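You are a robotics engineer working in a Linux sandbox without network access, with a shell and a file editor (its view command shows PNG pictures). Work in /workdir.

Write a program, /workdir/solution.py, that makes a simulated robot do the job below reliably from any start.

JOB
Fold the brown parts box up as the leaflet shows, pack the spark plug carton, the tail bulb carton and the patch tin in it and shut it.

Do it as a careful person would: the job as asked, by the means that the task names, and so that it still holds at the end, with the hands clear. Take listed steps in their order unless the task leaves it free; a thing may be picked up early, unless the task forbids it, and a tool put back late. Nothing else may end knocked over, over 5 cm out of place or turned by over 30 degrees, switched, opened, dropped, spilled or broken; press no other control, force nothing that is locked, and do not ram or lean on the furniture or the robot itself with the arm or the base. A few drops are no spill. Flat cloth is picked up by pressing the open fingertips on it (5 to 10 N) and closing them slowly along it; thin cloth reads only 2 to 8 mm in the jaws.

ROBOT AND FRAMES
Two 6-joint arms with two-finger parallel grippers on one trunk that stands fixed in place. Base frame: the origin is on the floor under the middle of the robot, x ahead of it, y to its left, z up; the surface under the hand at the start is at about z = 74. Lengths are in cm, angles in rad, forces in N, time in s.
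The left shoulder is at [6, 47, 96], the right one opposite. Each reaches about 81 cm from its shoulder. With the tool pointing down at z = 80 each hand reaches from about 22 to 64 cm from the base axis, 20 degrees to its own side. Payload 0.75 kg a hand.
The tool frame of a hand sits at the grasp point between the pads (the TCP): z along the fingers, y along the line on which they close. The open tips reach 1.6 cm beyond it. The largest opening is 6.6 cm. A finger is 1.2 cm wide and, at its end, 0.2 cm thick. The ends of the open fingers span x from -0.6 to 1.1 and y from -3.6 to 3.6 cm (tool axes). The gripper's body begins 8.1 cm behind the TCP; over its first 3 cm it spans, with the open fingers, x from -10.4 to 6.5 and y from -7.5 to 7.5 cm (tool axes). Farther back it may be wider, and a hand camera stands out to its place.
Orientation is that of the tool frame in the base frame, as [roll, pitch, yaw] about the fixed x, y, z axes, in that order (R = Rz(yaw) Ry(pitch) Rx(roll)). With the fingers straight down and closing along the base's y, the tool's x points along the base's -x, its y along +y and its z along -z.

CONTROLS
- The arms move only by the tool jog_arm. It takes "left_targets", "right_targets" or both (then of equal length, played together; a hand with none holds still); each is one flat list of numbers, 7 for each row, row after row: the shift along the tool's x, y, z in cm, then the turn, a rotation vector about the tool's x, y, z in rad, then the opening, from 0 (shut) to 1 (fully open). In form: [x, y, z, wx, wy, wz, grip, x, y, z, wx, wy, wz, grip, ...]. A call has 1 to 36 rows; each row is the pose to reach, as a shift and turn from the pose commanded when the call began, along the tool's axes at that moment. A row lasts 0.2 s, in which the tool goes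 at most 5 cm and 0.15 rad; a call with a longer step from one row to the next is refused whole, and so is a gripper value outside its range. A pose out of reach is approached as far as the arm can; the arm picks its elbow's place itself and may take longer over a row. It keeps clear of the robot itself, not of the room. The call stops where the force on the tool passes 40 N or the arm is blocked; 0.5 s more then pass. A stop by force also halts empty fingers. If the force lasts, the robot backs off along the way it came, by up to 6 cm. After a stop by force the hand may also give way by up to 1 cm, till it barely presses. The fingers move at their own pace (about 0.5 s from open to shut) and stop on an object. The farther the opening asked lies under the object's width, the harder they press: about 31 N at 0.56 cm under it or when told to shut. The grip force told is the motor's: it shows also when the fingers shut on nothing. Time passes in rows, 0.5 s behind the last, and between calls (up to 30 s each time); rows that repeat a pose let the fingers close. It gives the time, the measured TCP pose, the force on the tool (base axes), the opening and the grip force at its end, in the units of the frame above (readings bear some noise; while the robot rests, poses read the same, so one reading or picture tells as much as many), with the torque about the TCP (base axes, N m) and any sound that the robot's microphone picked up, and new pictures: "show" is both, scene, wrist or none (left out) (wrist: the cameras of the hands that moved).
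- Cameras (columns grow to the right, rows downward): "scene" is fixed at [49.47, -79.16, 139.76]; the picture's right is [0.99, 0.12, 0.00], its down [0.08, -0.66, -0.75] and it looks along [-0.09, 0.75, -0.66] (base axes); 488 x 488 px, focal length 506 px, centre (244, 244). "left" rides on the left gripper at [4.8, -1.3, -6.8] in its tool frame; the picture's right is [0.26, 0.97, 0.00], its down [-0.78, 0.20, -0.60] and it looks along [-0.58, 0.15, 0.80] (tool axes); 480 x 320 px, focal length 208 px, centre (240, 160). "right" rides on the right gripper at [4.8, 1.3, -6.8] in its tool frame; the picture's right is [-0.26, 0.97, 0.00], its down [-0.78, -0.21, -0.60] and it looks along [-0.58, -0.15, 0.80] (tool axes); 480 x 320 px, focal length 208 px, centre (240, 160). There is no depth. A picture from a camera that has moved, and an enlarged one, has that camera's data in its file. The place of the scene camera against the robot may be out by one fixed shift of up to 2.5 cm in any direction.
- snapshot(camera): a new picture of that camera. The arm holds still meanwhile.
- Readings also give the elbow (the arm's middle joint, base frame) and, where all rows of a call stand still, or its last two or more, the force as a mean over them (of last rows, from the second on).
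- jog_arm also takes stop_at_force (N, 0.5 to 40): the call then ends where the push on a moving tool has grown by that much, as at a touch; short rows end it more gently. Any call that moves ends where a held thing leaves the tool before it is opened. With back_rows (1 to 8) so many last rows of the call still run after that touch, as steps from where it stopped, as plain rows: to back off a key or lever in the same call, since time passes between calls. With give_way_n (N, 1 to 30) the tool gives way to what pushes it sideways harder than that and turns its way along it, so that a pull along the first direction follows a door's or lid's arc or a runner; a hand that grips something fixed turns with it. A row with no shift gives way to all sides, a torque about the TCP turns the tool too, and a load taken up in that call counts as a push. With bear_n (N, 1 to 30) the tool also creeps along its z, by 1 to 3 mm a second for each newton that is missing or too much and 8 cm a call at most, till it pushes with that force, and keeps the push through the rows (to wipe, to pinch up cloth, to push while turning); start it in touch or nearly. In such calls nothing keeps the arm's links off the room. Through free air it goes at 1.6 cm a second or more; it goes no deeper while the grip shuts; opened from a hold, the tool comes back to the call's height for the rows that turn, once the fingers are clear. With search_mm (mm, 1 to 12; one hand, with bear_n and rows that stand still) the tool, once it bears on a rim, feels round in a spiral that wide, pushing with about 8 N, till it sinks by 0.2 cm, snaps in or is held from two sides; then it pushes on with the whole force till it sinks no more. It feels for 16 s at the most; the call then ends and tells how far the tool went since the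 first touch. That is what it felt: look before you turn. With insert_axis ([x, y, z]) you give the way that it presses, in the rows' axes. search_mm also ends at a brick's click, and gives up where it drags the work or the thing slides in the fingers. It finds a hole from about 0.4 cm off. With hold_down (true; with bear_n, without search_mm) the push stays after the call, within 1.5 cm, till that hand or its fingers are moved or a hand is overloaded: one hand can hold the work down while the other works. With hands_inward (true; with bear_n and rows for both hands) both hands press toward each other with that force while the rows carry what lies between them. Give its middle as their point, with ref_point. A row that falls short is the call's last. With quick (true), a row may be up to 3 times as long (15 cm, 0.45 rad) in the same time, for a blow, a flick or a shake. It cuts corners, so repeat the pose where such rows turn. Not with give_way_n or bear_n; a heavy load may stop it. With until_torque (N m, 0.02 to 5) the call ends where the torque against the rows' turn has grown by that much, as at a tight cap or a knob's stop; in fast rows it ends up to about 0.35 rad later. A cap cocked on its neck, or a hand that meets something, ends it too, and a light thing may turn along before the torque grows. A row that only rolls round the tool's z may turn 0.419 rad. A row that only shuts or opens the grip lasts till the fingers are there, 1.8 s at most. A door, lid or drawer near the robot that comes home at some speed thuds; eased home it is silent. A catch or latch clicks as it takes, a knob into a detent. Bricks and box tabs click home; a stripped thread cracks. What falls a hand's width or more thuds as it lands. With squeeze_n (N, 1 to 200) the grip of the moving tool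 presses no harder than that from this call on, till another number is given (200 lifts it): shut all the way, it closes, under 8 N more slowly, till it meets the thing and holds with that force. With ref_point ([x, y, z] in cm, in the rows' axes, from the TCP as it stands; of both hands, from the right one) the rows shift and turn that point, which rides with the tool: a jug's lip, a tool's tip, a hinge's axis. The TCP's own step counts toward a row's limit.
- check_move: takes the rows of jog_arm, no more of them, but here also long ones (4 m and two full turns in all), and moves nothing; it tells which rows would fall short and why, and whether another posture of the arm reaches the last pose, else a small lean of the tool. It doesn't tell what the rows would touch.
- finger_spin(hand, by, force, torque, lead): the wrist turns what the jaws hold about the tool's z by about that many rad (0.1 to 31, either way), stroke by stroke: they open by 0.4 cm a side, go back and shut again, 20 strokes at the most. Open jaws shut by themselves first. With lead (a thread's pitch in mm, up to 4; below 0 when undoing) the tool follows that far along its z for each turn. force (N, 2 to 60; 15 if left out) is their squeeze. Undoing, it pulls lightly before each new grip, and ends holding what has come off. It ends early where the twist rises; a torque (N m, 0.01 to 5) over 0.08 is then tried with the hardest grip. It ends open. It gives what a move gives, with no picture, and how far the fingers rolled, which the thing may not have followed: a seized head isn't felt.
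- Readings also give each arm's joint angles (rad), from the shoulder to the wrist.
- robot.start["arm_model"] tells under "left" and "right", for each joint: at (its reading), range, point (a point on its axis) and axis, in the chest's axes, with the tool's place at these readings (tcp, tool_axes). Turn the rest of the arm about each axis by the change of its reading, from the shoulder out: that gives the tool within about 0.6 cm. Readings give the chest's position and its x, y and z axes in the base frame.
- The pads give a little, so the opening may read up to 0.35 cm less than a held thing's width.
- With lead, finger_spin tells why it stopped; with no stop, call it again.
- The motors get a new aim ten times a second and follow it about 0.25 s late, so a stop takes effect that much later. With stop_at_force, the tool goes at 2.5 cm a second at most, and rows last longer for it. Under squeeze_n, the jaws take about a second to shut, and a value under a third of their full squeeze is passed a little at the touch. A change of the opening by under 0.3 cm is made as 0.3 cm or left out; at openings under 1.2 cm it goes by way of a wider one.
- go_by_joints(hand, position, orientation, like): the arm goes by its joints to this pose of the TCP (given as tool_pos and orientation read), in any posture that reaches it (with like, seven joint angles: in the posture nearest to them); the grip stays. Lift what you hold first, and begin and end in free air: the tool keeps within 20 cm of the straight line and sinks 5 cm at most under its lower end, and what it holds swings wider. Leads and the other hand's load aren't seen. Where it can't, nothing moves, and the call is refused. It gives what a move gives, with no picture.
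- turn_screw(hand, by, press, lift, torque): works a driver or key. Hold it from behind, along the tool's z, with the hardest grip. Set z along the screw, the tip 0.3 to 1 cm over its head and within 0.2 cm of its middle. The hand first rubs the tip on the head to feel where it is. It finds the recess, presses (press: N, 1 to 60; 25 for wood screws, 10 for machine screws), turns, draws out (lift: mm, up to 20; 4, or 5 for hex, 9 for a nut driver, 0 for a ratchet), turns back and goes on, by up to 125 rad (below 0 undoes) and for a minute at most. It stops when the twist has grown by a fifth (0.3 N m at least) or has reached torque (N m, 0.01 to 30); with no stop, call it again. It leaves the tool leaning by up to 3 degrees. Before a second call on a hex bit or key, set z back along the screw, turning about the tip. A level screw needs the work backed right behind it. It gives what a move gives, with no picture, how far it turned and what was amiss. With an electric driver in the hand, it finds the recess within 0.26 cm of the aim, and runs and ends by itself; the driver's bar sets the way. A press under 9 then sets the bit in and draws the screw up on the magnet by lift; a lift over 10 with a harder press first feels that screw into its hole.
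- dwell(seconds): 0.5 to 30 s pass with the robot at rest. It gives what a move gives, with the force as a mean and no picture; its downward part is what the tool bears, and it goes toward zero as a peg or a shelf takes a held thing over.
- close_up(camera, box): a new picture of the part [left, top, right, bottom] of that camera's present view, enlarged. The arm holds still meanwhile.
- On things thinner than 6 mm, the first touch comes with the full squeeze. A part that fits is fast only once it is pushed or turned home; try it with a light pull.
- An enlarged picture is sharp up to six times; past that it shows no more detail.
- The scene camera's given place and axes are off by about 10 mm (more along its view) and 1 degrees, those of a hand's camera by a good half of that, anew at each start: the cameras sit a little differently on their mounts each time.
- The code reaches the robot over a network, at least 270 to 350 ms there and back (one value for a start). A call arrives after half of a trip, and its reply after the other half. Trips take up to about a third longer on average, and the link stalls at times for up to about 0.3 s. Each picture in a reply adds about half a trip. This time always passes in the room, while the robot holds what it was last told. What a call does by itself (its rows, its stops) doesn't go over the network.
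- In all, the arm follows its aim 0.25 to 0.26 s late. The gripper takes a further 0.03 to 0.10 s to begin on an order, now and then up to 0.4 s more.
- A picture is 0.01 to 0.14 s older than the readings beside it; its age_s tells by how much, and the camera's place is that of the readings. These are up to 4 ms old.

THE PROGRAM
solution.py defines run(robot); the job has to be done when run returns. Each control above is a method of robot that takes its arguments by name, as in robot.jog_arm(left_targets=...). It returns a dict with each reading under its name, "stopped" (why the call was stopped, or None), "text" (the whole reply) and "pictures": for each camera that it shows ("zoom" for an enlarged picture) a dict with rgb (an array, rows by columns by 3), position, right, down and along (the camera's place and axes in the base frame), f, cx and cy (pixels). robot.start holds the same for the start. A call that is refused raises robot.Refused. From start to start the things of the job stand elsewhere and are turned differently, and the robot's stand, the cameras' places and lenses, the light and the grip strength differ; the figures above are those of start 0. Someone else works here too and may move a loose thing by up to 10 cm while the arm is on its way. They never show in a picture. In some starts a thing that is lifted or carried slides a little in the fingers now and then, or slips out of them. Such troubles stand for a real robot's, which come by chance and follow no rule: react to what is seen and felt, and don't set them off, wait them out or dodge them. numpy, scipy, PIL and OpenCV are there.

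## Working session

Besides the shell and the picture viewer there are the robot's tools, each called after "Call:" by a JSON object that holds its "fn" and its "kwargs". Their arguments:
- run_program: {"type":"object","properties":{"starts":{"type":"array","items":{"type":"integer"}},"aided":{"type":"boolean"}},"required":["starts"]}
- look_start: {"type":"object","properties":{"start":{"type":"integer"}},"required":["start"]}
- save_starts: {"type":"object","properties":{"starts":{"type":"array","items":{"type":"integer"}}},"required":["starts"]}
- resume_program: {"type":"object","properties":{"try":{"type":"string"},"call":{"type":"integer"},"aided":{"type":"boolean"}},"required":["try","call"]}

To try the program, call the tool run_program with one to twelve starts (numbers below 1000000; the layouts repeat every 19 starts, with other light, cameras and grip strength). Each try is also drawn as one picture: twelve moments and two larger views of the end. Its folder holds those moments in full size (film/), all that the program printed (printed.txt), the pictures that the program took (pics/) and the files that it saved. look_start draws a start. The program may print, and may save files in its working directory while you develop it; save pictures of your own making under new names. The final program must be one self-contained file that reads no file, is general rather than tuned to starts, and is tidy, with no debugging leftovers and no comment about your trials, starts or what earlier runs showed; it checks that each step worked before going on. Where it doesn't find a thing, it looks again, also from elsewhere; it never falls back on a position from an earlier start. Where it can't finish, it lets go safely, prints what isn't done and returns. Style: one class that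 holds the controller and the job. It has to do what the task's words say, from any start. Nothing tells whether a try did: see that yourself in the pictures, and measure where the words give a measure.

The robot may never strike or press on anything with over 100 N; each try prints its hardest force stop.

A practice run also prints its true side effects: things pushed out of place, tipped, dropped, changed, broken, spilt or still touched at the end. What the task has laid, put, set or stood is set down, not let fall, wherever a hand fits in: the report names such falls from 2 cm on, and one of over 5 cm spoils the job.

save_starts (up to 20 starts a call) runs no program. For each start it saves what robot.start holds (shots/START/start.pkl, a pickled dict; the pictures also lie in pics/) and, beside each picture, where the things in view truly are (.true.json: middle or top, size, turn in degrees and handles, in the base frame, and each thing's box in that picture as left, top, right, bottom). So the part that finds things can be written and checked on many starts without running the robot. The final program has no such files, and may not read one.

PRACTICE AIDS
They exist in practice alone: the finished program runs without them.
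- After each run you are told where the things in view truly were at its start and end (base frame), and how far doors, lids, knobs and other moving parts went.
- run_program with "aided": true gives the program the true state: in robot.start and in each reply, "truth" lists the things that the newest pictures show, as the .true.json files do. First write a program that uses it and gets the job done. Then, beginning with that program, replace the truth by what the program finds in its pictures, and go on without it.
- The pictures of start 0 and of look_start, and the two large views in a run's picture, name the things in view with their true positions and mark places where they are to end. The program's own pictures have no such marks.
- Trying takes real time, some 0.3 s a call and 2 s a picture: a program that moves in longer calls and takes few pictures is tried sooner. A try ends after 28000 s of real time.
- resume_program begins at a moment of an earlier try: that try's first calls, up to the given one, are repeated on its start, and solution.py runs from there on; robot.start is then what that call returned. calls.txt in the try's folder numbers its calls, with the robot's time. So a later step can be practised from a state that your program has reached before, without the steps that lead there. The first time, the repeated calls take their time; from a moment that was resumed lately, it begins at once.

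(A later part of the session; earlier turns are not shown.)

Call:
{"fn": "run_program", "kwargs": {"starts": [800,27,24,34,36,614,619,754,609,629,593,735], "aided": true}}

```text
start 800: the program ran to its end; ended at 1291 s after 532 calls; force stops 0; side effects: none; picture: runs/120_start800/film.png
truly, at the start (base frame, cm): brown parts box middle [46.4, 1.6, 74.1], turned 13.0 degrees; spark plug carton middle [28.2, 33.7, 75.2], turned 90.0 degrees; brown parts box inside top [46.3, 1.7, 74.3], turned 13.0 degrees; tail bulb carton middle [45.5, 43.5, 75.3], turned -152.0 degrees; patch tin middle [27.2, -21.5, 75.0], turned 177.0 degrees; brown parts box left front ear middle [36.8, -11.2, 74.1], turned to -0.0 degrees (shut 90.0, open 0.0); brown parts box left side middle [34.5, -1.2, 74.1], turned to 0.0 degrees (shut 90.0, open 0.0); brown parts box lid flap middle [39.8, 30.0, 74.1], turned to 0.0 degrees (shut 90.0, open 0.0); brown parts box front wall middle [48.7, -8.4, 74.1], turned to -0.0 degrees (shut 90.0, open 0.0); brown parts box lid middle [41.9, 21.0, 74.1], turned to 0.0 degrees (shut 90.0, open 0.0); brown parts box wall top middle [49.4, -11.2, 74.1], turned to -0.0 degrees (shut 90.0, open 0.0); brown parts box right lid wing middle [52.7, 23.8, 74.1], turned to 0.0 degrees (shut 90.0, open 0.0); brown parts box inner wall middle [50.0, -14.0, 74.1], turned to -0.0 degrees (shut 90.0, open 0.0); brown parts box left back ear middle [32.2, 8.7, 74.1], turned to 0.0 degrees (shut 90.0, open 0.0); brown parts box left lid wing middle [30.9, 18.7, 74.1], turned to 0.0 degrees (shut 90.0, open 0.0); brown parts box back wall middle [44.1, 11.5, 74.1], turned to -0.0 degrees (shut 90.0, open 0.0)
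truly, at the end (base frame, cm): brown parts box middle [37.5, -0.6, 74.2], turned -1.0 degrees; spark plug carton middle [54.9, 46.6, 75.2], turned 180.0 degrees; brown parts box inside top [37.5, -0.5, 74.3], turned -1.0 degrees; tail bulb carton middle [45.5, 43.5, 75.3], turned -152.0 degrees; patch tin middle [44.1, -47.2, 75.0], turned 179.0 degrees; brown parts box wall top middle [37.3, -8.0, 79.3], turned to 79.9 degrees (shut 90.0, open 0.0); brown parts box inner wall middle [37.4, -7.6, 76.9], turned to 99.2 degrees (shut 90.0, open 0.0); brown parts box front wall middle [37.3, -8.3, 76.7], turned to 89.5 degrees (shut 90.0, open 0.0); brown parts box right front ear middle [44.1, -8.1, 76.8], turned to 89.6 degrees (shut 90.0, open 0.0); brown parts box left front ear middle [30.6, -7.9, 76.7], turned to 89.6 degrees (shut 90.0, open 0.0); brown parts box right side middle [47.2, -0.8, 76.7], turned to 88.8 degrees (shut 90.0, open 0.0); brown parts box left side middle [27.8, -0.5, 76.7], turned to 89.8 degrees (shut 90.0, open 0.0); brown parts box right back ear middle [44.4, 6.7, 76.8], turned to 87.5 degrees (shut 90.0, open 0.0); brown parts box left back ear middle [30.7, 6.9, 76.7], turned to 87.3 degrees (shut 90.0, open 0.0); brown parts box back wall middle [37.6, 9.6, 74.2], turned to -0.1 degrees (shut 90.0, open 0.0); brown parts box lid flap middle [37.9, 28.5, 74.2], turned to 0.1 degrees (shut 90.0, open 0.0)
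truly, parts that move: brown parts box left front ear turns from 90 (shut) to 0 (open) degrees: -0 at the start, -32.1 to 151.3 on the way, 89.6 at the end; brown parts box left side turns from 90 (shut) to 0 (open) degrees: 0 at the start, 0 to 147.8 on the way, 89.8 at the end; brown parts box lid flap turns from 90 (shut) to 0 (open) degrees: 0 at the start, 0 to 0.1 on the way, 0.1 at the end; brown parts box front wall turns from 90 (shut) to 0 (open) degrees: -0 at the start, -2.1 to 90.5 on the way, 89.5 at the end; brown parts box lid turns from 90 (shut) to 0 (open) degrees: 0 at the start, -0.1 to 1.1 on the way, -0 at the end; brown parts box wall top turns from 90 (shut) to 0 (open) degrees: -0 at the start, -0 to 97.2 on the way, 79.9 at the end; brown parts box right lid wing turns from 90 (shut) to 0 (open) degrees: 0 at the start, 0 to 0 on the way, 0 at the end; brown parts box inner wall turns from 90 (shut) to 0 (open) degrees: -0 at the start, -0 to 107.5 on the way, 99.2 at the end
40 calibrate; 71 clear_table; 347 fold_sides; 433 fold_ears; 532 fold_front;

start 27: the program ran to its end; ended at 1133 s after 452 calls; force stops 0; side effects: none; picture: runs/120_start27/film.png
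truly, at the start (base frame, cm): brown parts box middle [41.2, -2.1, 74.1], turned -157.0 degrees; spark plug carton middle [38.1, 38.7, 75.2], turned 15.0 degrees; brown parts box inside top [41.3, -2.2, 74.3], turned -157.0 degrees; tail bulb carton middle [47.7, 28.5, 75.3], turned -175.0 degrees; patch tin middle [49.1, -41.9, 75.0], turned 65.0 degrees; brown parts box inner wall middle [35.0, 12.7, 74.1], turned to -0.0 degrees (shut 90.0, open 0.0); brown parts box wall top middle [36.1, 10.0, 74.1], turned to -0.0 degrees (shut 90.0, open 0.0); brown parts box right side middle [29.9, -6.8, 74.1], turned to 0.0 degrees (shut 90.0, open 0.0); brown parts box front wall middle [37.2, 7.4, 74.1], turned to -0.0 degrees (shut 90.0, open 0.0); brown parts box right back ear middle [33.9, -16.1, 74.1], turned to 0.0 degrees (shut 90.0, open 0.0); brown parts box left front ear middle [48.5, 12.1, 74.1], turned to -0.0 degrees (shut 90.0, open 0.0); brown parts box back wall middle [45.1, -11.5, 74.1], turned to -0.0 degrees (shut 90.0, open 0.0); brown parts box right front ear middle [26.0, 2.7, 74.1], turned to -0.0 degrees (shut 90.0, open 0.0); brown parts box right lid wing middle [38.7, -25.0, 74.1], turned to 0.0 degrees (shut 90.0, open 0.0); brown parts box lid middle [48.9, -20.4, 74.1], turned to 0.0 degrees (shut 90.0, open 0.0); brown parts box left side middle [52.5, 2.7, 74.1], turned to 0.0 degrees (shut 90.0, open 0.0)
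truly, at the end (base frame, cm): brown parts box middle [37.5, 1.7, 74.2], turned -178.0 degrees; spark plug carton middle [43.4, 47.4, 75.2], turned 1.0 degrees; brown parts box inside top [37.5, 1.5, 74.3], turned -178.0 degrees; tail bulb carton middle [53.2, 47.3, 75.3], turned -179.0 degrees; patch tin middle [49.1, -41.9, 75.0], turned 65.0 degrees; brown parts box wall top middle [37.3, 9.0, 79.3], turned to 80.1 degrees (shut 90.0, open 0.0); brown parts box inner wall middle [37.3, 8.6, 76.9], turned to 98.9 degrees (shut 90.0, open 0.0); brown parts box front wall middle [37.3, 9.3, 76.7], turned to 89.5 degrees (shut 90.0, open 0.0); brown parts box left front ear middle [44.0, 9.2, 76.7], turned to 89.6 degrees (shut 90.0, open 0.0); brown parts box left side middle [47.2, 2.0, 76.7], turned to 89.8 degrees (shut 90.0, open 0.0); brown parts box right side middle [27.9, 1.3, 76.7], turned to 90.0 degrees (shut 90.0, open 0.0); brown parts box left back ear middle [44.6, -5.6, 76.7], turned to 86.9 degrees (shut 90.0, open 0.0); brown parts box right back ear middle [31.0, -6.0, 76.7], turned to 87.8 degrees (shut 90.0, open 0.0); brown parts box back wall middle [37.9, -8.6, 74.2], turned to -0.1 degrees (shut 90.0, open 0.0); brown parts box lid middle [38.2, -18.3, 74.1], turned to 0.1 degrees (shut 90.0, open 0.0); brown parts box left lid wing middle [49.3, -18.2, 74.2], turned to 0.0 degrees (shut 90.0, open 0.0)
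truly, parts that move: brown parts box inner wall turns from 90 (shut) to 0 (open) degrees: -0 at the start, -0 to 109 on the way, 98.9 at the end; brown parts box wall top turns from 90 (shut) to 0 (open) degrees: -0 at the start, -0.2 to 97.4 on the way, 80.1 at the end; brown parts box right side turns from 90 (shut) to 0 (open) degrees: 0 at the start, 0 to 147.7 on the way, 90 at the end; brown parts box front wall turns from 90 (shut) to 0 (open) degrees: -0 at the start, -2.3 to 90.5 on the way, 89.5 at the end; brown parts box right back ear turns from 90 (shut) to 0 (open) degrees: 0 at the start, -31.7 to 151.4 on the way, 87.8 at the end; brown parts box left front ear turns from 90 (shut) to 0 (open) degrees: -0 at the start, -23.6 to 149.7 on the way, 89.6 at the end; brown parts box back wall turns from 90 (shut) to 0 (open) degrees: -0 at the start, -1.8 to 0.1 on the way, -0.1 at the end; brown parts box right front ear turns from 90 (shut) to 0 (open) degrees: -0 at the start, -31.8 to 151.2 on the way, 89.6 at the end
42 calibrate; 68 clear_table; 322 fold_sides; 392 fold_ears; 452 fold_front;

start 24: the program ran to its end; ended at 1050 s after 414 calls; force stops 0; side effects: none; picture: runs/120_start24/film.png
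truly, at the start (base frame, cm): brown parts box middle [44.8, 17.2, 74.1], turned 150.0 degrees; spark plug carton middle [29.0, 36.7, 75.2], turned -131.0 degrees; brown parts box inside top [44.7, 17.0, 74.3], turned 150.0 degrees; tail bulb carton middle [54.2, 43.1, 75.3], turned -140.0 degrees; patch tin middle [48.5, -29.6, 75.0], turned -14.0 degrees; brown parts box right front ear middle [39.4, 32.1, 74.1], turned to -0.0 degrees (shut 90.0, open 0.0); brown parts box inner wall middle [52.8, 31.0, 74.1], turned to -0.0 degrees (shut 90.0, open 0.0); brown parts box wall top middle [51.4, 28.5, 74.1], turned to -0.0 degrees (shut 90.0, open 0.0); brown parts box front wall middle [49.9, 26.0, 74.1], turned to -0.0 degrees (shut 90.0, open 0.0); brown parts box lid middle [34.9, -0.1, 74.1], turned to 0.0 degrees (shut 90.0, open 0.0); brown parts box right lid wing middle [25.0, 5.2, 74.1], turned to 0.0 degrees (shut 90.0, open 0.0); brown parts box lid flap middle [30.2, -8.1, 74.1], turned to 0.0 degrees (shut 90.0, open 0.0); brown parts box right side middle [34.2, 23.3, 74.1], turned to 0.0 degrees (shut 90.0, open 0.0); brown parts box back wall middle [39.7, 8.3, 74.1], turned to -0.0 degrees (shut 90.0, open 0.0); brown parts box right back ear middle [29.2, 14.5, 74.1], turned to 0.0 degrees (shut 90.0, open 0.0); brown parts box left lid wing middle [44.4, -5.9, 74.1], turned to 0.0 degrees (shut 90.0, open 0.0)
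truly, at the end (base frame, cm): brown parts box middle [37.9, 1.0, 74.2], turned 180.0 degrees; spark plug carton middle [43.8, 47.2, 75.2], turned 180.0 degrees; brown parts box inside top [37.9, 0.8, 74.3], turned 180.0 degrees; tail bulb carton middle [54.2, 43.1, 75.3], turned -140.0 degrees; patch tin middle [44.6, -46.7, 75.0], turned 2.0 degrees; brown parts box wall top middle [37.9, 8.3, 79.3], turned to 80.4 degrees (shut 90.0, open 0.0); brown parts box inner wall middle [37.9, 8.0, 76.9], turned to 98.7 degrees (shut 90.0, open 0.0); brown parts box front wall middle [37.9, 8.7, 76.7], turned to 89.5 degrees (shut 90.0, open 0.0); brown parts box left side middle [47.6, 1.0, 76.7], turned to 89.9 degrees (shut 90.0, open 0.0); brown parts box right side middle [28.2, 1.0, 76.7], turned to 89.9 degrees (shut 90.0, open 0.0); brown parts box left back ear middle [44.7, -6.5, 76.7], turned to 86.3 degrees (shut 90.0, open 0.0); brown parts box right back ear middle [31.1, -6.4, 76.7], turned to 87.6 degrees (shut 90.0, open 0.0); brown parts box back wall middle [37.9, -9.2, 74.2], turned to -0.0 degrees (shut 90.0, open 0.0); brown parts box lid middle [37.8, -18.9, 74.1], turned to 0.0 degrees (shut 90.0, open 0.0); brown parts box left lid wing middle [49.0, -19.3, 74.2], turned to 0.1 degrees (shut 90.0, open 0.0); brown parts box right lid wing middle [26.7, -19.2, 74.2], turned to 0.1 degrees (shut 90.0, open 0.0)
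truly, parts that move: brown parts box right front ear turns from 90 (shut) to 0 (open) degrees: -0 at the start, -35.6 to 151.4 on the way, 89.6 at the end; brown parts box inner wall turns from 90 (shut) to 0 (open) degrees: -0 at the start, -0 to 108.2 on the way, 98.7 at the end; brown parts box wall top turns from 90 (shut) to 0 (open) degrees: -0 at the start, -0.1 to 97 on the way, 80.4 at the end; brown parts box front wall turns from 90 (shut) to 0 (open) degrees: -0 at the start, -1.6 to 90.5 on the way, 89.5 at the end; brown parts box lid turns from 90 (shut) to 0 (open) degrees: 0 at the start, -0.4 to 2.5 on the way, 0 at the end; brown parts box right lid wing turns from 90 (shut) to 0 (open) degrees: 0 at the start, 0 to 0.1 on the way, 0.1 at the end; brown parts box lid flap turns from 90 (shut) to 0 (open) degrees: 0 at the start, 0 to 0 on the way, 0 at the end; brown parts box right side turns from 90 (shut) to 0 (open) degrees: 0 at the start, 0 to 148.6 on the way, 89.9 at the end
40 calibrate; 65 clear_table; 280 fold_sides; 345 fold_ears; 414 fold_front;

start 34: the program ran to its end; ended at 1229 s after 508 calls; force stops 0; side effects: none; picture: runs/120_start34/film.png
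truly, at the start (base frame, cm): brown parts box middle [39.9, 0.5, 74.1], turned -163.0 degrees; spark plug carton middle [39.3, 38.8, 75.2], turned 155.0 degrees; brown parts box inside top [39.9, 0.3, 74.3], turned -163.0 degrees; tail bulb carton middle [35.6, 28.6, 75.3], turned 108.0 degrees; patch tin middle [30.5, -37.9, 75.0], turned 158.0 degrees; brown parts box inner wall middle [35.2, 15.7, 74.1], turned to -0.0 degrees (shut 90.0, open 0.0); brown parts box wall top middle [36.0, 13.0, 74.1], turned to -0.0 degrees (shut 90.0, open 0.0); brown parts box front wall middle [36.9, 10.2, 74.1], turned to -0.0 degrees (shut 90.0, open 0.0); brown parts box left front ear middle [48.5, 13.8, 74.1], turned to -0.0 degrees (shut 90.0, open 0.0); brown parts box right side middle [28.2, -3.1, 74.1], turned to 0.0 degrees (shut 90.0, open 0.0); brown parts box right back ear middle [31.2, -12.8, 74.1], turned to 0.0 degrees (shut 90.0, open 0.0); brown parts box right front ear middle [25.2, 6.7, 74.1], turned to -0.0 degrees (shut 90.0, open 0.0); brown parts box left side middle [51.5, 4.0, 74.1], turned to 0.0 degrees (shut 90.0, open 0.0); brown parts box back wall middle [42.9, -9.3, 74.1], turned to -0.0 degrees (shut 90.0, open 0.0); brown parts box right lid wing middle [35.1, -22.2, 74.1], turned to 0.0 degrees (shut 90.0, open 0.0); brown parts box lid middle [45.7, -18.6, 74.1], turned to 0.0 degrees (shut 90.0, open 0.0)
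truly, at the end (base frame, cm): brown parts box middle [36.5, 0.8, 74.2], turned 179.0 degrees; spark plug carton middle [43.6, 47.3, 75.2], turned -180.0 degrees; brown parts box inside top [36.5, 0.7, 74.3], turned 179.0 degrees; tail bulb carton middle [53.5, 47.6, 75.3], turned -179.0 degrees; patch tin middle [45.0, -46.5, 75.0], turned -179.0 degrees; brown parts box wall top middle [36.6, 8.2, 79.3], turned to 80.1 degrees (shut 90.0, open 0.0); brown parts box inner wall middle [36.6, 7.8, 76.9], turned to 98.9 degrees (shut 90.0, open 0.0); brown parts box front wall middle [36.6, 8.5, 76.7], turned to 89.5 degrees (shut 90.0, open 0.0); brown parts box left front ear middle [43.3, 8.1, 76.7], turned to 89.6 degrees (shut 90.0, open 0.0); brown parts box right front ear middle [29.9, 8.3, 76.7], turned to 89.6 degrees (shut 90.0, open 0.0); brown parts box left side middle [46.2, 0.7, 76.7], turned to 89.9 degrees (shut 90.0, open 0.0); brown parts box right side middle [26.9, 1.0, 76.7], turned to 90.0 degrees (shut 90.0, open 0.0); brown parts box left back ear middle [43.2, -6.7, 76.7], turned to 86.4 degrees (shut 90.0, open 0.0); brown parts box right back ear middle [29.6, -6.5, 76.7], turned to 88.1 degrees (shut 90.0, open 0.0); brown parts box back wall middle [36.4, -9.4, 74.2], turned to -0.1 degrees (shut 90.0, open 0.0); brown parts box right lid wing middle [25.1, -19.3, 74.2], turned to 0.1 degrees (shut 90.0, open 0.0)
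truly, parts that move: brown parts box inner wall turns from 90 (shut) to 0 (open) degrees: -0 at the start, -0.4 to 105.1 on the way, 98.9 at the end; brown parts box wall top turns from 90 (shut) to 0 (open) degrees: -0 at the start, -0 to 97.3 on the way, 80.1 at the end; brown parts box front wall turns from 90 (shut) to 0 (open) degrees: -0 at the start, -2.8 to 90.5 on the way, 89.5 at the end; brown parts box left front ear turns from 90 (shut) to 0 (open) degrees: -0 at the start, -32.5 to 149.4 on the way, 89.6 at the end; brown parts box right side turns from 90 (shut) to 0 (open) degrees: 0 at the start, 0 to 150.5 on the way, 90 at the end; brown parts box right back ear turns from 90 (shut) to 0 (open) degrees: 0 at the start, -43.3 to 151.9 on the way, 88.1 at the end; brown parts box right front ear turns from 90 (shut) to 0 (open) degrees: -0 at the start, -43.4 to 151.8 on the way, 89.6 at the end; brown parts box left side turns from 90 (shut) to 0 (open) degrees: 0 at the start, 0 to 148 on the way, 89.9 at the end
40 calibrate; 94 clear_table; 359 fold_sides; 441 fold_ears; 508 fold_front;

start 36: the program ran to its end; ended at 1454 s after 615 calls; force stops 1, the hardest at 40 N; side effects: none; picture: runs/120_start36/film.png
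truly, at the start (base frame, cm): brown parts box middle [39.6, 4.1, 74.1], turned -160.0 degrees; spark plug carton middle [32.5, 31.2, 75.2], turned 96.0 degrees; brown parts box inside top [39.6, 4.0, 74.3], turned -160.0 degrees; tail bulb carton middle [46.8, 35.1, 75.3], turned -47.0 degrees; patch tin middle [33.7, -30.9, 75.0], turned 126.0 degrees; brown parts box right back ear middle [31.5, -9.5, 74.1], turned to 0.0 degrees (shut 90.0, open 0.0); brown parts box back wall middle [43.0, -5.5, 74.1], turned to -0.0 degrees (shut 90.0, open 0.0); brown parts box right side middle [28.1, 0.1, 74.1], turned to 0.0 degrees (shut 90.0, open 0.0); brown parts box right lid wing middle [35.8, -18.7, 74.1], turned to 0.0 degrees (shut 90.0, open 0.0); brown parts box lid middle [46.2, -14.6, 74.1], turned to 0.0 degrees (shut 90.0, open 0.0); brown parts box left front ear middle [47.7, 17.9, 74.1], turned to -0.0 degrees (shut 90.0, open 0.0); brown parts box inner wall middle [34.3, 19.2, 74.1], turned to -0.0 degrees (shut 90.0, open 0.0); brown parts box right front ear middle [24.7, 9.7, 74.1], turned to -0.0 degrees (shut 90.0, open 0.0); brown parts box wall top middle [35.2, 16.5, 74.1], turned to -0.0 degrees (shut 90.0, open 0.0); brown parts box left back ear middle [54.5, -1.4, 74.1], turned to 0.0 degrees (shut 90.0, open 0.0); brown parts box front wall middle [36.2, 13.8, 74.1], turned to -0.0 degrees (shut 90.0, open 0.0)
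truly, at the end (base frame, cm): brown parts box middle [37.2, 0.4, 74.2], turned -180.0 degrees; spark plug carton middle [53.5, 47.3, 75.2], turned 180.0 degrees; brown parts box inside top [37.2, 0.3, 74.3], turned -180.0 degrees; tail bulb carton middle [43.6, 47.4, 75.3], turned 0.0 degrees; patch tin middle [44.4, -46.8, 75.0], turned 2.0 degrees; brown parts box wall top middle [37.2, 7.8, 79.3], turned to 80.4 degrees (shut 90.0, open 0.0); brown parts box inner wall middle [37.2, 7.4, 76.9], turned to 98.7 degrees (shut 90.0, open 0.0); brown parts box front wall middle [37.2, 8.1, 76.7], turned to 89.5 degrees (shut 90.0, open 0.0); brown parts box left side middle [46.9, 0.5, 76.7], turned to 89.9 degrees (shut 90.0, open 0.0); brown parts box right side middle [27.6, 0.4, 76.7], turned to 90.0 degrees (shut 90.0, open 0.0); brown parts box left back ear middle [44.1, -7.0, 76.7], turned to 86.6 degrees (shut 90.0, open 0.0); brown parts box right back ear middle [30.5, -7.0, 76.7], turned to 88.0 degrees (shut 90.0, open 0.0); brown parts box back wall middle [37.3, -9.8, 74.2], turned to -0.1 degrees (shut 90.0, open 0.0); brown parts box lid flap middle [37.4, -28.7, 74.2], turned to 0.6 degrees (shut 90.0, open 0.0); brown parts box lid middle [37.3, -19.5, 74.1], turned to 0.0 degrees (shut 90.0, open 0.0); brown parts box right lid wing middle [26.2, -19.9, 74.2], turned to 0.4 degrees (shut 90.0, open 0.0)
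truly, parts that move: brown parts box right back ear turns from 90 (shut) to 0 (open) degrees: 0 at the start, -34.6 to 151.7 on the way, 88 at the end; brown parts box back wall turns from 90 (shut) to 0 (open) degrees: -0 at the start, -1.7 to 2 on the way, -0.1 at the end; brown parts box right side turns from 90 (shut) to 0 (open) degrees: 0 at the start, 0 to 148.4 on the way, 90 at the end; brown parts box right lid wing turns from 90 (shut) to 0 (open) degrees: 0 at the start, 0 to 0.5 on the way, 0.4 at the end; brown parts box lid turns from 90 (shut) to 0 (open) degrees: 0 at the start, -0.5 to 2.2 on the way, 0 at the end; brown parts box left front ear turns from 90 (shut) to 0 (open) degrees: -0 at the start, -27.8 to 151.3 on the way, 89.6 at the end; brown parts box inner wall turns from 90 (shut) to 0 (open) degrees: -0 at the start, -0.1 to 107.6 on the way, 98.7 at the end; brown parts box right front ear turns from 90 (shut) to 0 (open) degrees: -0 at the start, -34.7 to 151 on the way, 89.6 at the end
38 calibrate; 103 clear_table; 369 WITHDRAW the hand was stopped; 470 fold_sides; 550 fold_ears; 615 fold_front;

start 614: the program ran to its end; ended at 1162 s after 475 calls; force stops 0; side effects: none; picture: runs/120_start614/film.png
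truly, at the start (base frame, cm): brown parts box middle [47.3, 9.0, 74.1], turned 149.0 degrees; spark plug carton middle [37.5, 33.4, 75.2], turned 68.0 degrees; brown parts box inside top [47.2, 8.8, 74.3], turned 149.0 degrees; tail bulb carton middle [57.8, 36.0, 75.3], turned 88.0 degrees; patch tin middle [50.1, -28.6, 75.0], turned -137.0 degrees; brown parts box right lid wing middle [27.4, -2.8, 74.1], turned to 0.0 degrees (shut 90.0, open 0.0); brown parts box lid middle [37.2, -8.2, 74.1], turned to 0.0 degrees (shut 90.0, open 0.0); brown parts box right back ear middle [31.6, 6.4, 74.1], turned to 0.0 degrees (shut 90.0, open 0.0); brown parts box lid flap middle [32.5, -16.2, 74.1], turned to 0.0 degrees (shut 90.0, open 0.0); brown parts box back wall middle [42.1, 0.2, 74.1], turned to -0.0 degrees (shut 90.0, open 0.0); brown parts box right side middle [36.8, 15.2, 74.1], turned to 0.0 degrees (shut 90.0, open 0.0); brown parts box left lid wing middle [46.6, -14.1, 74.1], turned to 0.0 degrees (shut 90.0, open 0.0); brown parts box right front ear middle [42.0, 24.0, 74.1], turned to -0.0 degrees (shut 90.0, open 0.0); brown parts box left back ear middle [52.7, -6.0, 74.1], turned to 0.0 degrees (shut 90.0, open 0.0); brown parts box inner wall middle [55.4, 22.7, 74.1], turned to -0.0 degrees (shut 90.0, open 0.0); brown parts box wall top middle [54.0, 20.3, 74.1], turned to -0.0 degrees (shut 90.0, open 0.0)
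truly, at the end (base frame, cm): brown parts box middle [36.6, 0.4, 74.2], turned -180.0 degrees; spark plug carton middle [52.2, 47.9, 75.2], turned 0.0 degrees; brown parts box inside top [36.6, 0.3, 74.3], turned -180.0 degrees; tail bulb carton middle [42.3, 47.7, 75.3], turned 1.0 degrees; patch tin middle [44.2, -46.3, 75.0], turned -180.0 degrees; brown parts box wall top middle [36.5, 7.8, 79.3], turned to 79.7 degrees (shut 90.0, open 0.0); brown parts box inner wall middle [36.5, 7.4, 76.9], turned to 99.3 degrees (shut 90.0, open 0.0); brown parts box front wall middle [36.5, 8.1, 76.7], turned to 89.5 degrees (shut 90.0, open 0.0); brown parts box left side middle [46.2, 0.5, 76.7], turned to 89.7 degrees (shut 90.0, open 0.0); brown parts box right side middle [26.9, 0.4, 76.7], turned to 90.2 degrees (shut 90.0, open 0.0); brown parts box left back ear middle [43.4, -7.0, 76.7], turned to 86.7 degrees (shut 90.0, open 0.0); brown parts box right back ear middle [29.8, -7.0, 76.7], turned to 88.0 degrees (shut 90.0, open 0.0); brown parts box back wall middle [36.6, -9.8, 74.2], turned to -0.1 degrees (shut 90.0, open 0.0); brown parts box lid flap middle [36.8, -28.7, 74.2], turned to 0.2 degrees (shut 90.0, open 0.0); brown parts box lid middle [36.7, -19.5, 74.1], turned to 0.1 degrees (shut 90.0, open 0.0); brown parts box right lid wing middle [25.6, -19.9, 74.2], turned to 0.0 degrees (shut 90.0, open 0.0)
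truly, parts that move: brown parts box right lid wing turns from 90 (shut) to 0 (open) degrees: 0 at the start, 0 to 0 on the way, 0 at the end; brown parts box lid turns from 90 (shut) to 0 (open) degrees: 0 at the start, -0.2 to 2.3 on the way, 0.1 at the end; brown parts box right back ear turns from 90 (shut) to 0 (open) degrees: 0 at the start, -47.8 to 151.8 on the way, 88 at the end; brown parts box lid flap turns from 90 (shut) to 0 (open) degrees: 0 at the start, 0 to 0.2 on the way, 0.2 at the end; brown parts box back wall turns from 90 (shut) to 0 (open) degrees: -0 at the start, -2 to 0.6 on the way, -0.1 at the end; brown parts box right side turns from 90 (shut) to 0 (open) degrees: 0 at the start, 0 to 151.8 on the way, 90.2 at the end; brown parts box left lid wing turns from 90 (shut) to 0 (open) degrees: 0 at the start, 0 to 0 on the way, 0 at the end; brown parts box right front ear turns from 90 (shut) to 0 (open) degrees: -0 at the start, -47.8 to 152 on the way, 89.6 at the end
40 calibrate; 84 clear_table; 326 fold_sides; 396 fold_ears; 475 fold_front;

start 619: the program ran to its end; ended at 1082 s after 443 calls; force stops 0; side effects: none; picture: runs/120_start619/film.png
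truly, at the start (base frame, cm): brown parts box middle [44.5, 6.3, 74.1], turned 180.0 degrees; spark plug carton middle [37.9, 43.3, 75.2], turned -113.0 degrees; brown parts box inside top [44.5, 6.1, 74.3], turned 180.0 degrees; tail bulb carton middle [64.9, 19.1, 75.3], turned 61.0 degrees; brown parts box right back ear middle [32.2, -3.8, 74.1], turned to 0.0 degrees (shut 90.0, open 0.0); brown parts box right lid wing middle [33.2, -13.9, 74.1], turned to 0.0 degrees (shut 90.0, open 0.0); brown parts box back wall middle [44.4, -3.9, 74.1], turned to -0.0 degrees (shut 90.0, open 0.0); brown parts box lid middle [44.3, -13.6, 74.1], turned to 0.0 degrees (shut 90.0, open 0.0); brown parts box right side middle [32.3, 6.4, 74.1], turned to 0.0 degrees (shut 90.0, open 0.0); brown parts box lid flap middle [44.3, -22.9, 74.1], turned to 0.0 degrees (shut 90.0, open 0.0); brown parts box left lid wing middle [55.5, -14.0, 74.1], turned to 0.0 degrees (shut 90.0, open 0.0); brown parts box left back ear middle [56.6, -4.0, 74.1], turned to 0.0 degrees (shut 90.0, open 0.0); brown parts box right front ear middle [32.3, 16.6, 74.1], turned to -0.0 degrees (shut 90.0, open 0.0); brown parts box inner wall middle [44.6, 22.2, 74.1], turned to -0.0 degrees (shut 90.0, open 0.0); brown parts box wall top middle [44.6, 19.4, 74.1], turned to -0.0 degrees (shut 90.0, open 0.0); brown parts box front wall middle [44.5, 16.5, 74.1], turned to -0.0 degrees (shut 90.0, open 0.0)
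truly, at the end (base frame, cm): brown parts box middle [37.9, 1.2, 74.2], turned -179.0 degrees; spark plug carton middle [37.9, 43.3, 75.2], turned -113.0 degrees; brown parts box inside top [37.9, 1.0, 74.3], turned -179.0 degrees; tail bulb carton middle [50.0, 47.5, 75.3], turned 4.0 degrees; patch tin middle [54.5, -40.4, 75.0], turned -101.0 degrees; brown parts box wall top middle [37.8, 8.5, 79.3], turned to 80.5 degrees (shut 90.0, open 0.0); brown parts box inner wall middle [37.8, 8.1, 76.9], turned to 98.6 degrees (shut 90.0, open 0.0); brown parts box front wall middle [37.8, 8.8, 76.7], turned to 89.5 degrees (shut 90.0, open 0.0); brown parts box left side middle [47.6, 1.3, 76.7], turned to 88.8 degrees (shut 90.0, open 0.0); brown parts box right side middle [28.2, 1.0, 76.7], turned to 88.8 degrees (shut 90.0, open 0.0); brown parts box left back ear middle [44.9, -6.2, 76.8], turned to 86.1 degrees (shut 90.0, open 0.0); brown parts box right back ear middle [31.2, -6.4, 76.8], turned to 86.4 degrees (shut 90.0, open 0.0); brown parts box back wall middle [38.1, -9.1, 74.2], turned to -0.1 degrees (shut 90.0, open 0.0); brown parts box lid flap middle [38.4, -28.0, 74.2], turned to 0.1 degrees (shut 90.0, open 0.0); brown parts box lid middle [38.2, -18.8, 74.1], turned to 0.1 degrees (shut 90.0, open 0.0); brown parts box right lid wing middle [27.1, -19.3, 74.2], turned to 0.1 degrees (shut 90.0, open 0.0)
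truly, parts that move: brown parts box right back ear turns from 90 (shut) to 0 (open) degrees: 0 at the start, -27.3 to 148.8 on the way, 86.4 at the end; brown parts box right lid wing turns from 90 (shut) to 0 (open) degrees: 0 at the start, 0 to 0.1 on the way, 0.1 at the end; brown parts box back wall turns from 90 (shut) to 0 (open) degrees: -0 at the start, -1.9 to 0.2 on the way, -0.1 at the end; brown parts box lid turns from 90 (shut) to 0 (open) degrees: 0 at the start, -0.2 to 2.3 on the way, 0.1 at the end; brown parts box right side turns from 90 (shut) to 0 (open) degrees: 0 at the start, 0 to 146.2 on the way, 88.8 at the end; brown parts box lid flap turns from 90 (shut) to 0 (open) degrees: 0 at the start, 0 to 0.1 on the way, 0.1 at the end; brown parts box left lid wing turns from 90 (shut) to 0 (open) degrees: 0 at the start, 0 to 0 on the way, 0 at the end; brown parts box left back ear turns from 90 (shut) to 0 (open) degrees: 0 at the start, -24 to 148.6 on the way, 86.1 at the end
42 calibrate; 59 clear_table; 269 fold_sides; 333 fold_ears; 443 fold_front;

start 754: the program ran to its end; ended at 1027 s after 407 calls; force stops 0; side effects: none; picture: runs/120_start754/film.png
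truly, at the start (base frame, cm): brown parts box middle [45.4, 19.5, 74.1], turned 152.0 degrees; spark plug carton middle [53.9, 46.3, 75.2], turned 87.0 degrees; brown parts box inside top [45.3, 19.4, 74.3], turned 152.0 degrees; tail bulb carton middle [39.5, 42.8, 75.3], turned -116.0 degrees; patch tin middle [43.4, -30.0, 75.0], turned -143.0 degrees; brown parts box lid middle [36.2, 1.9, 74.1], turned to 0.0 degrees (shut 90.0, open 0.0); brown parts box lid flap middle [31.9, -6.3, 74.1], turned to 0.0 degrees (shut 90.0, open 0.0); brown parts box right front ear middle [39.3, 34.3, 74.1], turned to -0.0 degrees (shut 90.0, open 0.0); brown parts box right lid wing middle [26.1, 6.7, 74.1], turned to 0.0 degrees (shut 90.0, open 0.0); brown parts box back wall middle [40.7, 10.5, 74.1], turned to -0.0 degrees (shut 90.0, open 0.0); brown parts box right side middle [34.6, 25.2, 74.1], turned to 0.0 degrees (shut 90.0, open 0.0); brown parts box left lid wing middle [45.9, -3.6, 74.1], turned to 0.0 degrees (shut 90.0, open 0.0); brown parts box right back ear middle [29.9, 16.2, 74.1], turned to 0.0 degrees (shut 90.0, open 0.0); brown parts box left back ear middle [51.5, 4.9, 74.1], turned to 0.0 degrees (shut 90.0, open 0.0); brown parts box front wall middle [50.1, 28.6, 74.1], turned to -0.0 degrees (shut 90.0, open 0.0); brown parts box wall top middle [51.5, 31.2, 74.1], turned to -0.0 degrees (shut 90.0, open 0.0)
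truly, at the end (base frame, cm): brown parts box middle [37.5, 0.5, 74.2], turned 178.0 degrees; spark plug carton middle [53.9, 46.3, 75.2], turned 87.0 degrees; brown parts box inside top [37.5, 0.3, 74.3], turned 178.0 degrees; tail bulb carton middle [39.5, 42.8, 75.3], turned -116.0 degrees; patch tin middle [44.4, -47.3, 75.0], turned 179.0 degrees; brown parts box wall top middle [37.7, 7.8, 79.3], turned to 79.8 degrees (shut 90.0, open 0.0); brown parts box inner wall middle [37.7, 7.4, 76.9], turned to 99.3 degrees (shut 90.0, open 0.0); brown parts box front wall middle [37.7, 8.1, 76.7], turned to 89.5 degrees (shut 90.0, open 0.0); brown parts box left side middle [47.2, 0.2, 76.7], turned to 89.8 degrees (shut 90.0, open 0.0); brown parts box right side middle [27.8, 0.7, 76.7], turned to 88.8 degrees (shut 90.0, open 0.0); brown parts box left back ear middle [44.1, -7.2, 76.7], turned to 86.9 degrees (shut 90.0, open 0.0); brown parts box right back ear middle [30.5, -6.8, 76.8], turned to 87.5 degrees (shut 90.0, open 0.0); brown parts box back wall middle [37.2, -9.8, 74.2], turned to -0.2 degrees (shut 90.0, open 0.0); brown parts box lid flap middle [36.7, -28.7, 74.2], turned to 0.3 degrees (shut 90.0, open 0.0); brown parts box lid middle [37.0, -19.5, 74.1], turned to 0.1 degrees (shut 90.0, open 0.0); brown parts box right lid wing middle [25.8, -19.5, 74.2], turned to 0.1 degrees (shut 90.0, open 0.0)
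truly, parts that move: brown parts box lid turns from 90 (shut) to 0 (open) degrees: 0 at the start, -0.2 to 1.3 on the way, 0.1 at the end; brown parts box lid flap turns from 90 (shut) to 0 (open) degrees: 0 at the start, 0 to 0.3 on the way, 0.3 at the end; brown parts box right front ear turns from 90 (shut) to 0 (open) degrees: -0 at the start, -25.9 to 151.8 on the way, 89.6 at the end; brown parts box right lid wing turns from 90 (shut) to 0 (open) degrees: 0 at the start, 0 to 0.1 on the way, 0.1 at the end; brown parts box back wall turns from 90 (shut) to 0 (open) degrees: -0 at the start, -1.7 to 0.4 on the way, -0.2 at the end; brown parts box right side turns from 90 (shut) to 0 (open) degrees: 0 at the start, 0 to 145.6 on the way, 88.8 at the end; brown parts box left lid wing turns from 90 (shut) to 0 (open) degrees: 0 at the start, 0 to 0 on the way, 0 at the end; brown parts box right back ear turns from 90 (shut) to 0 (open) degrees: 0 at the start, -25.9 to 151.2 on the way, 87.5 at the end
40 calibrate; 67 clear_table; 274 fold_sides; 341 fold_ears; 407 fold_front;

start 609: the program ran to its end; ended at 1157 s after 475 calls; force stops 1, the hardest at 40 N; side effects: none; picture: runs/120_start609/film.png
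truly, at the start (base frame, cm): brown parts box middle [41.2, -0.1, 74.1], turned 144.0 degrees; spark plug carton middle [30.3, 32.7, 75.2], turned -140.0 degrees; brown parts box inside top [41.1, -0.2, 74.3], turned 144.0 degrees; tail bulb carton middle [44.2, 29.4, 75.3], turned 157.0 degrees; patch tin middle [42.1, -42.8, 75.0], turned -33.0 degrees; brown parts box right front ear middle [37.5, 15.4, 74.1], turned to -0.0 degrees (shut 90.0, open 0.0); brown parts box right side middle [31.4, 7.2, 74.1], turned to 0.0 degrees (shut 90.0, open 0.0); brown parts box wall top middle [49.0, 10.5, 74.1], turned to -0.0 degrees (shut 90.0, open 0.0); brown parts box inner wall middle [50.7, 12.8, 74.1], turned to -0.0 degrees (shut 90.0, open 0.0); brown parts box front wall middle [47.3, 8.2, 74.1], turned to -0.0 degrees (shut 90.0, open 0.0); brown parts box back wall middle [35.2, -8.3, 74.1], turned to -0.0 degrees (shut 90.0, open 0.0); brown parts box lid middle [29.4, -16.1, 74.1], turned to -0.0 degrees (shut 90.0, open 0.0); brown parts box left lid wing middle [38.2, -23.0, 74.1], turned to 0.0 degrees (shut 90.0, open 0.0); brown parts box right lid wing middle [20.2, -9.8, 74.1], turned to 0.0 degrees (shut 90.0, open 0.0); brown parts box left back ear middle [45.0, -15.5, 74.1], turned to 0.0 degrees (shut 90.0, open 0.0); brown parts box right back ear middle [25.4, -1.0, 74.1], turned to 0.0 degrees (shut 90.0, open 0.0)
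truly, at the end (base frame, cm): brown parts box middle [37.6, 0.6, 74.2], turned 179.0 degrees; spark plug carton middle [44.9, 46.2, 75.2], turned 178.0 degrees; brown parts box inside top [37.6, 0.5, 74.3], turned 179.0 degrees; tail bulb carton middle [54.8, 46.1, 75.3], turned 179.0 degrees; patch tin middle [42.1, -42.8, 75.0], turned -33.0 degrees; brown parts box wall top middle [37.8, 8.0, 79.3], turned to 80.0 degrees (shut 90.0, open 0.0); brown parts box inner wall middle [37.8, 7.6, 76.9], turned to 99.0 degrees (shut 90.0, open 0.0); brown parts box front wall middle [37.8, 8.3, 76.7], turned to 89.5 degrees (shut 90.0, open 0.0); brown parts box left front ear middle [44.5, 7.8, 76.8], turned to 89.6 degrees (shut 90.0, open 0.0); brown parts box right front ear middle [31.0, 8.1, 76.7], turned to 89.6 degrees (shut 90.0, open 0.0); brown parts box left side middle [47.3, 0.4, 76.7], turned to 88.8 degrees (shut 90.0, open 0.0); brown parts box right side middle [28.0, 0.9, 76.7], turned to 89.9 degrees (shut 90.0, open 0.0); brown parts box left back ear middle [44.3, -6.9, 76.8], turned to 87.7 degrees (shut 90.0, open 0.0); brown parts box right back ear middle [30.6, -6.7, 76.7], turned to 86.7 degrees (shut 90.0, open 0.0); brown parts box back wall middle [37.4, -9.6, 74.2], turned to -0.1 degrees (shut 90.0, open 0.0); brown parts box right lid wing middle [26.0, -19.3, 74.2], turned to 0.1 degrees (shut 90.0, open 0.0)
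truly, parts that move: brown parts box right front ear turns from 90 (shut) to 0 (open) degrees: -0 at the start, -42.4 to 151.3 on the way, 89.6 at the end; brown parts box right side turns from 90 (shut) to 0 (open) degrees: 0 at the start, 0 to 150.5 on the way, 89.9 at the end; brown parts box wall top turns from 90 (shut) to 0 (open) degrees: -0 at the start, -0.1 to 97.9 on the way, 80 at the end; brown parts box inner wall turns from 90 (shut) to 0 (open) degrees: -0 at the start, -0.9 to 108.4 on the way, 99 at the end; brown parts box front wall turns from 90 (shut) to 0 (open) degrees: -0 at the start, -1.3 to 90.5 on the way, 89.5 at the end; brown parts box back wall turns from 90 (shut) to 0 (open) degrees: -0 at the start, -1.6 to 0.3 on the way, -0.1 at the end; brown parts box lid turns from 90 (shut) to 0 (open) degrees: -0 at the start, -0.1 to 2 on the way, -0 at the end; brown parts box left lid wing turns from 90 (shut) to 0 (open) degrees: 0 at the start, 0 to 0.1 on the way, 0.1 at the end
40 calibrate; 67 clear_table; 168 WITHDRAW the hand was stopped; 323 fold_sides; 391 fold_ears; 475 fold_front;

start 629: the program ran to its end; ended at 936 s after 371 calls; force stops 0; side effects: none; picture: runs/120_start629/film.png
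truly, at the start (base frame, cm): brown parts box middle [46.4, 1.6, 74.1], turned 13.0 degrees; spark plug carton middle [28.2, 33.7, 75.2], turned 90.0 degrees; brown parts box inside top [46.3, 1.7, 74.3], turned 13.0 degrees; tail bulb carton middle [45.5, 43.5, 75.3], turned -152.0 degrees; patch tin middle [27.2, -21.5, 75.0], turned 177.0 degrees; brown parts box left front ear middle [36.8, -11.2, 74.1], turned to -0.0 degrees (shut 90.0, open 0.0); brown parts box left side middle [34.5, -1.2, 74.1], turned to 0.0 degrees (shut 90.0, open 0.0); brown parts box lid flap middle [39.8, 30.0, 74.1], turned to 0.0 degrees (shut 90.0, open 0.0); brown parts box front wall middle [48.7, -8.4, 74.1], turned to -0.0 degrees (shut 90.0, open 0.0); brown parts box lid middle [41.9, 21.0, 74.1], turned to 0.0 degrees (shut 90.0, open 0.0); brown parts box wall top middle [49.4, -11.2, 74.1], turned to -0.0 degrees (shut 90.0, open 0.0); brown parts box left back ear middle [32.2, 8.7, 74.1], turned to 0.0 degrees (shut 90.0, open 0.0); brown parts box inner wall middle [50.0, -14.0, 74.1], turned to -0.0 degrees (shut 90.0, open 0.0); brown parts box left lid wing middle [30.9, 18.7, 74.1], turned to 0.0 degrees (shut 90.0, open 0.0); brown parts box right lid wing middle [52.7, 23.8, 74.1], turned to 0.0 degrees (shut 90.0, open 0.0); brown parts box back wall middle [44.1, 11.5, 74.1], turned to -0.0 degrees (shut 90.0, open 0.0)
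truly, at the end (base frame, cm): brown parts box middle [38.0, -1.2, 74.2], turned -1.0 degrees; spark plug carton middle [55.3, 46.7, 75.2], turned 178.0 degrees; brown parts box inside top [38.0, -1.1, 74.3], turned -1.0 degrees; tail bulb carton middle [45.5, 43.5, 75.3], turned -152.0 degrees; brown parts box wall top middle [37.9, -8.6, 79.3], turned to 80.2 degrees (shut 90.0, open 0.0); brown parts box inner wall middle [37.9, -8.2, 76.9], turned to 98.9 degrees (shut 90.0, open 0.0); brown parts box front wall middle [37.9, -8.9, 76.7], turned to 89.5 degrees (shut 90.0, open 0.0); brown parts box right front ear middle [44.6, -8.7, 76.7], turned to 89.6 degrees (shut 90.0, open 0.0); brown parts box left front ear middle [31.2, -8.5, 76.7], turned to 89.6 degrees (shut 90.0, open 0.0); brown parts box right side middle [47.6, -1.3, 76.7], turned to 89.9 degrees (shut 90.0, open 0.0); brown parts box left side middle [28.3, -1.1, 76.7], turned to 90.0 degrees (shut 90.0, open 0.0); brown parts box right back ear middle [44.8, 6.2, 76.7], turned to 86.4 degrees (shut 90.0, open 0.0); brown parts box left back ear middle [31.2, 6.2, 76.7], turned to 88.0 degrees (shut 90.0, open 0.0); brown parts box back wall middle [38.1, 9.0, 74.2], turned to -0.0 degrees (shut 90.0, open 0.0); brown parts box lid flap middle [38.3, 27.9, 74.2], turned to 0.4 degrees (shut 90.0, open 0.0); brown parts box lid middle [38.2, 18.7, 74.1], turned to 0.0 degrees (shut 90.0, open 0.0)
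truly, parts that move: brown parts box left front ear turns from 90 (shut) to 0 (open) degrees: -0 at the start, -42.2 to 150.9 on the way, 89.6 at the end; brown parts box left side turns from 90 (shut) to 0 (open) degrees: 0 at the start, 0 to 150.3 on the way, 90 at the end; brown parts box lid flap turns from 90 (shut) to 0 (open) degrees: 0 at the start, 0 to 0.4 on the way, 0.4 at the end; brown parts box front wall turns from 90 (shut) to 0 (open) degrees: -0 at the start, -2.4 to 90.5 on the way, 89.5 at the end; brown parts box lid turns from 90 (shut) to 0 (open) degrees: 0 at the start, -0.4 to 2.7 on the way, 0 at the end; brown parts box wall top turns from 90 (shut) to 0 (open) degrees: -0 at the start, -0 to 97.3 on the way, 80.2 at the end; brown parts box left back ear turns from 90 (shut) to 0 (open) degrees: 0 at the start, -42.2 to 151.7 on the way, 88 at the end; brown parts box inner wall turns from 90 (shut) to 0 (open) degrees: -0 at the start, -0 to 107.5 on the way, 98.9 at the end
40 calibrate; 62 clear_table; 245 fold_sides; 310 fold_ears; 371 fold_front;

start 593: the program ran to its end; ended at 1125 s after 463 calls; force stops 0; side effects: none; picture: runs/120_start593/film.png
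truly, at the start (base frame, cm): brown parts box middle [46.8, 9.3, 74.1], turned 155.0 degrees; spark plug carton middle [33.9, 34.6, 75.2], turned 39.0 degrees; brown parts box inside top [46.8, 9.1, 74.3], turned 155.0 degrees; tail bulb carton middle [43.3, 35.3, 75.3], turned -34.0 degrees; patch tin middle [54.6, -27.5, 75.0], turned -180.0 degrees; brown parts box lid middle [38.4, -8.8, 74.1], turned to 0.0 degrees (shut 90.0, open 0.0); brown parts box right lid wing middle [28.2, -4.4, 74.1], turned to 0.0 degrees (shut 90.0, open 0.0); brown parts box back wall middle [42.5, 0.0, 74.1], turned to -0.0 degrees (shut 90.0, open 0.0); brown parts box right back ear middle [31.5, 5.2, 74.1], turned to 0.0 degrees (shut 90.0, open 0.0); brown parts box lid flap middle [34.5, -17.2, 74.1], turned to 0.0 degrees (shut 90.0, open 0.0); brown parts box right front ear middle [40.1, 23.7, 74.1], turned to -0.0 degrees (shut 90.0, open 0.0); brown parts box right side middle [35.8, 14.4, 74.1], turned to 0.0 degrees (shut 90.0, open 0.0); brown parts box left lid wing middle [48.4, -13.8, 74.1], turned to 0.0 degrees (shut 90.0, open 0.0); brown parts box front wall middle [51.2, 18.6, 74.1], turned to -0.0 degrees (shut 90.0, open 0.0); brown parts box wall top middle [52.4, 21.2, 74.1], turned to -0.0 degrees (shut 90.0, open 0.0); brown parts box left back ear middle [53.6, -5.1, 74.1], turned to 0.0 degrees (shut 90.0, open 0.0)
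truly, at the end (base frame, cm): brown parts box middle [36.5, -0.3, 74.2], turned 179.0 degrees; spark plug carton middle [53.4, 47.4, 75.2], turned -1.0 degrees; brown parts box inside top [36.5, -0.5, 74.3], turned 179.0 degrees; tail bulb carton middle [43.1, 47.3, 75.3], turned 0.0 degrees; patch tin middle [44.0, -46.7, 75.0], turned -180.0 degrees; brown parts box wall top middle [36.7, 7.0, 79.3], turned to 80.2 degrees (shut 90.0, open 0.0); brown parts box inner wall middle [36.6, 6.6, 76.9], turned to 98.8 degrees (shut 90.0, open 0.0); brown parts box front wall middle [36.7, 7.3, 76.7], turned to 89.5 degrees (shut 90.0, open 0.0); brown parts box left side middle [46.2, -0.5, 76.7], turned to 88.8 degrees (shut 90.0, open 0.0); brown parts box right side middle [26.9, -0.1, 76.7], turned to 90.0 degrees (shut 90.0, open 0.0); brown parts box left back ear middle [43.2, -7.9, 76.8], turned to 87.5 degrees (shut 90.0, open 0.0); brown parts box right back ear middle [29.6, -7.6, 76.7], turned to 88.0 degrees (shut 90.0, open 0.0); brown parts box back wall middle [36.3, -10.6, 74.2], turned to -0.1 degrees (shut 90.0, open 0.0); brown parts box right lid wing middle [24.9, -20.3, 74.2], turned to 0.1 degrees (shut 90.0, open 0.0); brown parts box lid flap middle [35.9, -29.5, 74.2], turned to 0.2 degrees (shut 90.0, open 0.0); brown parts box lid middle [36.1, -20.3, 74.1], turned to 0.1 degrees (shut 90.0, open 0.0)
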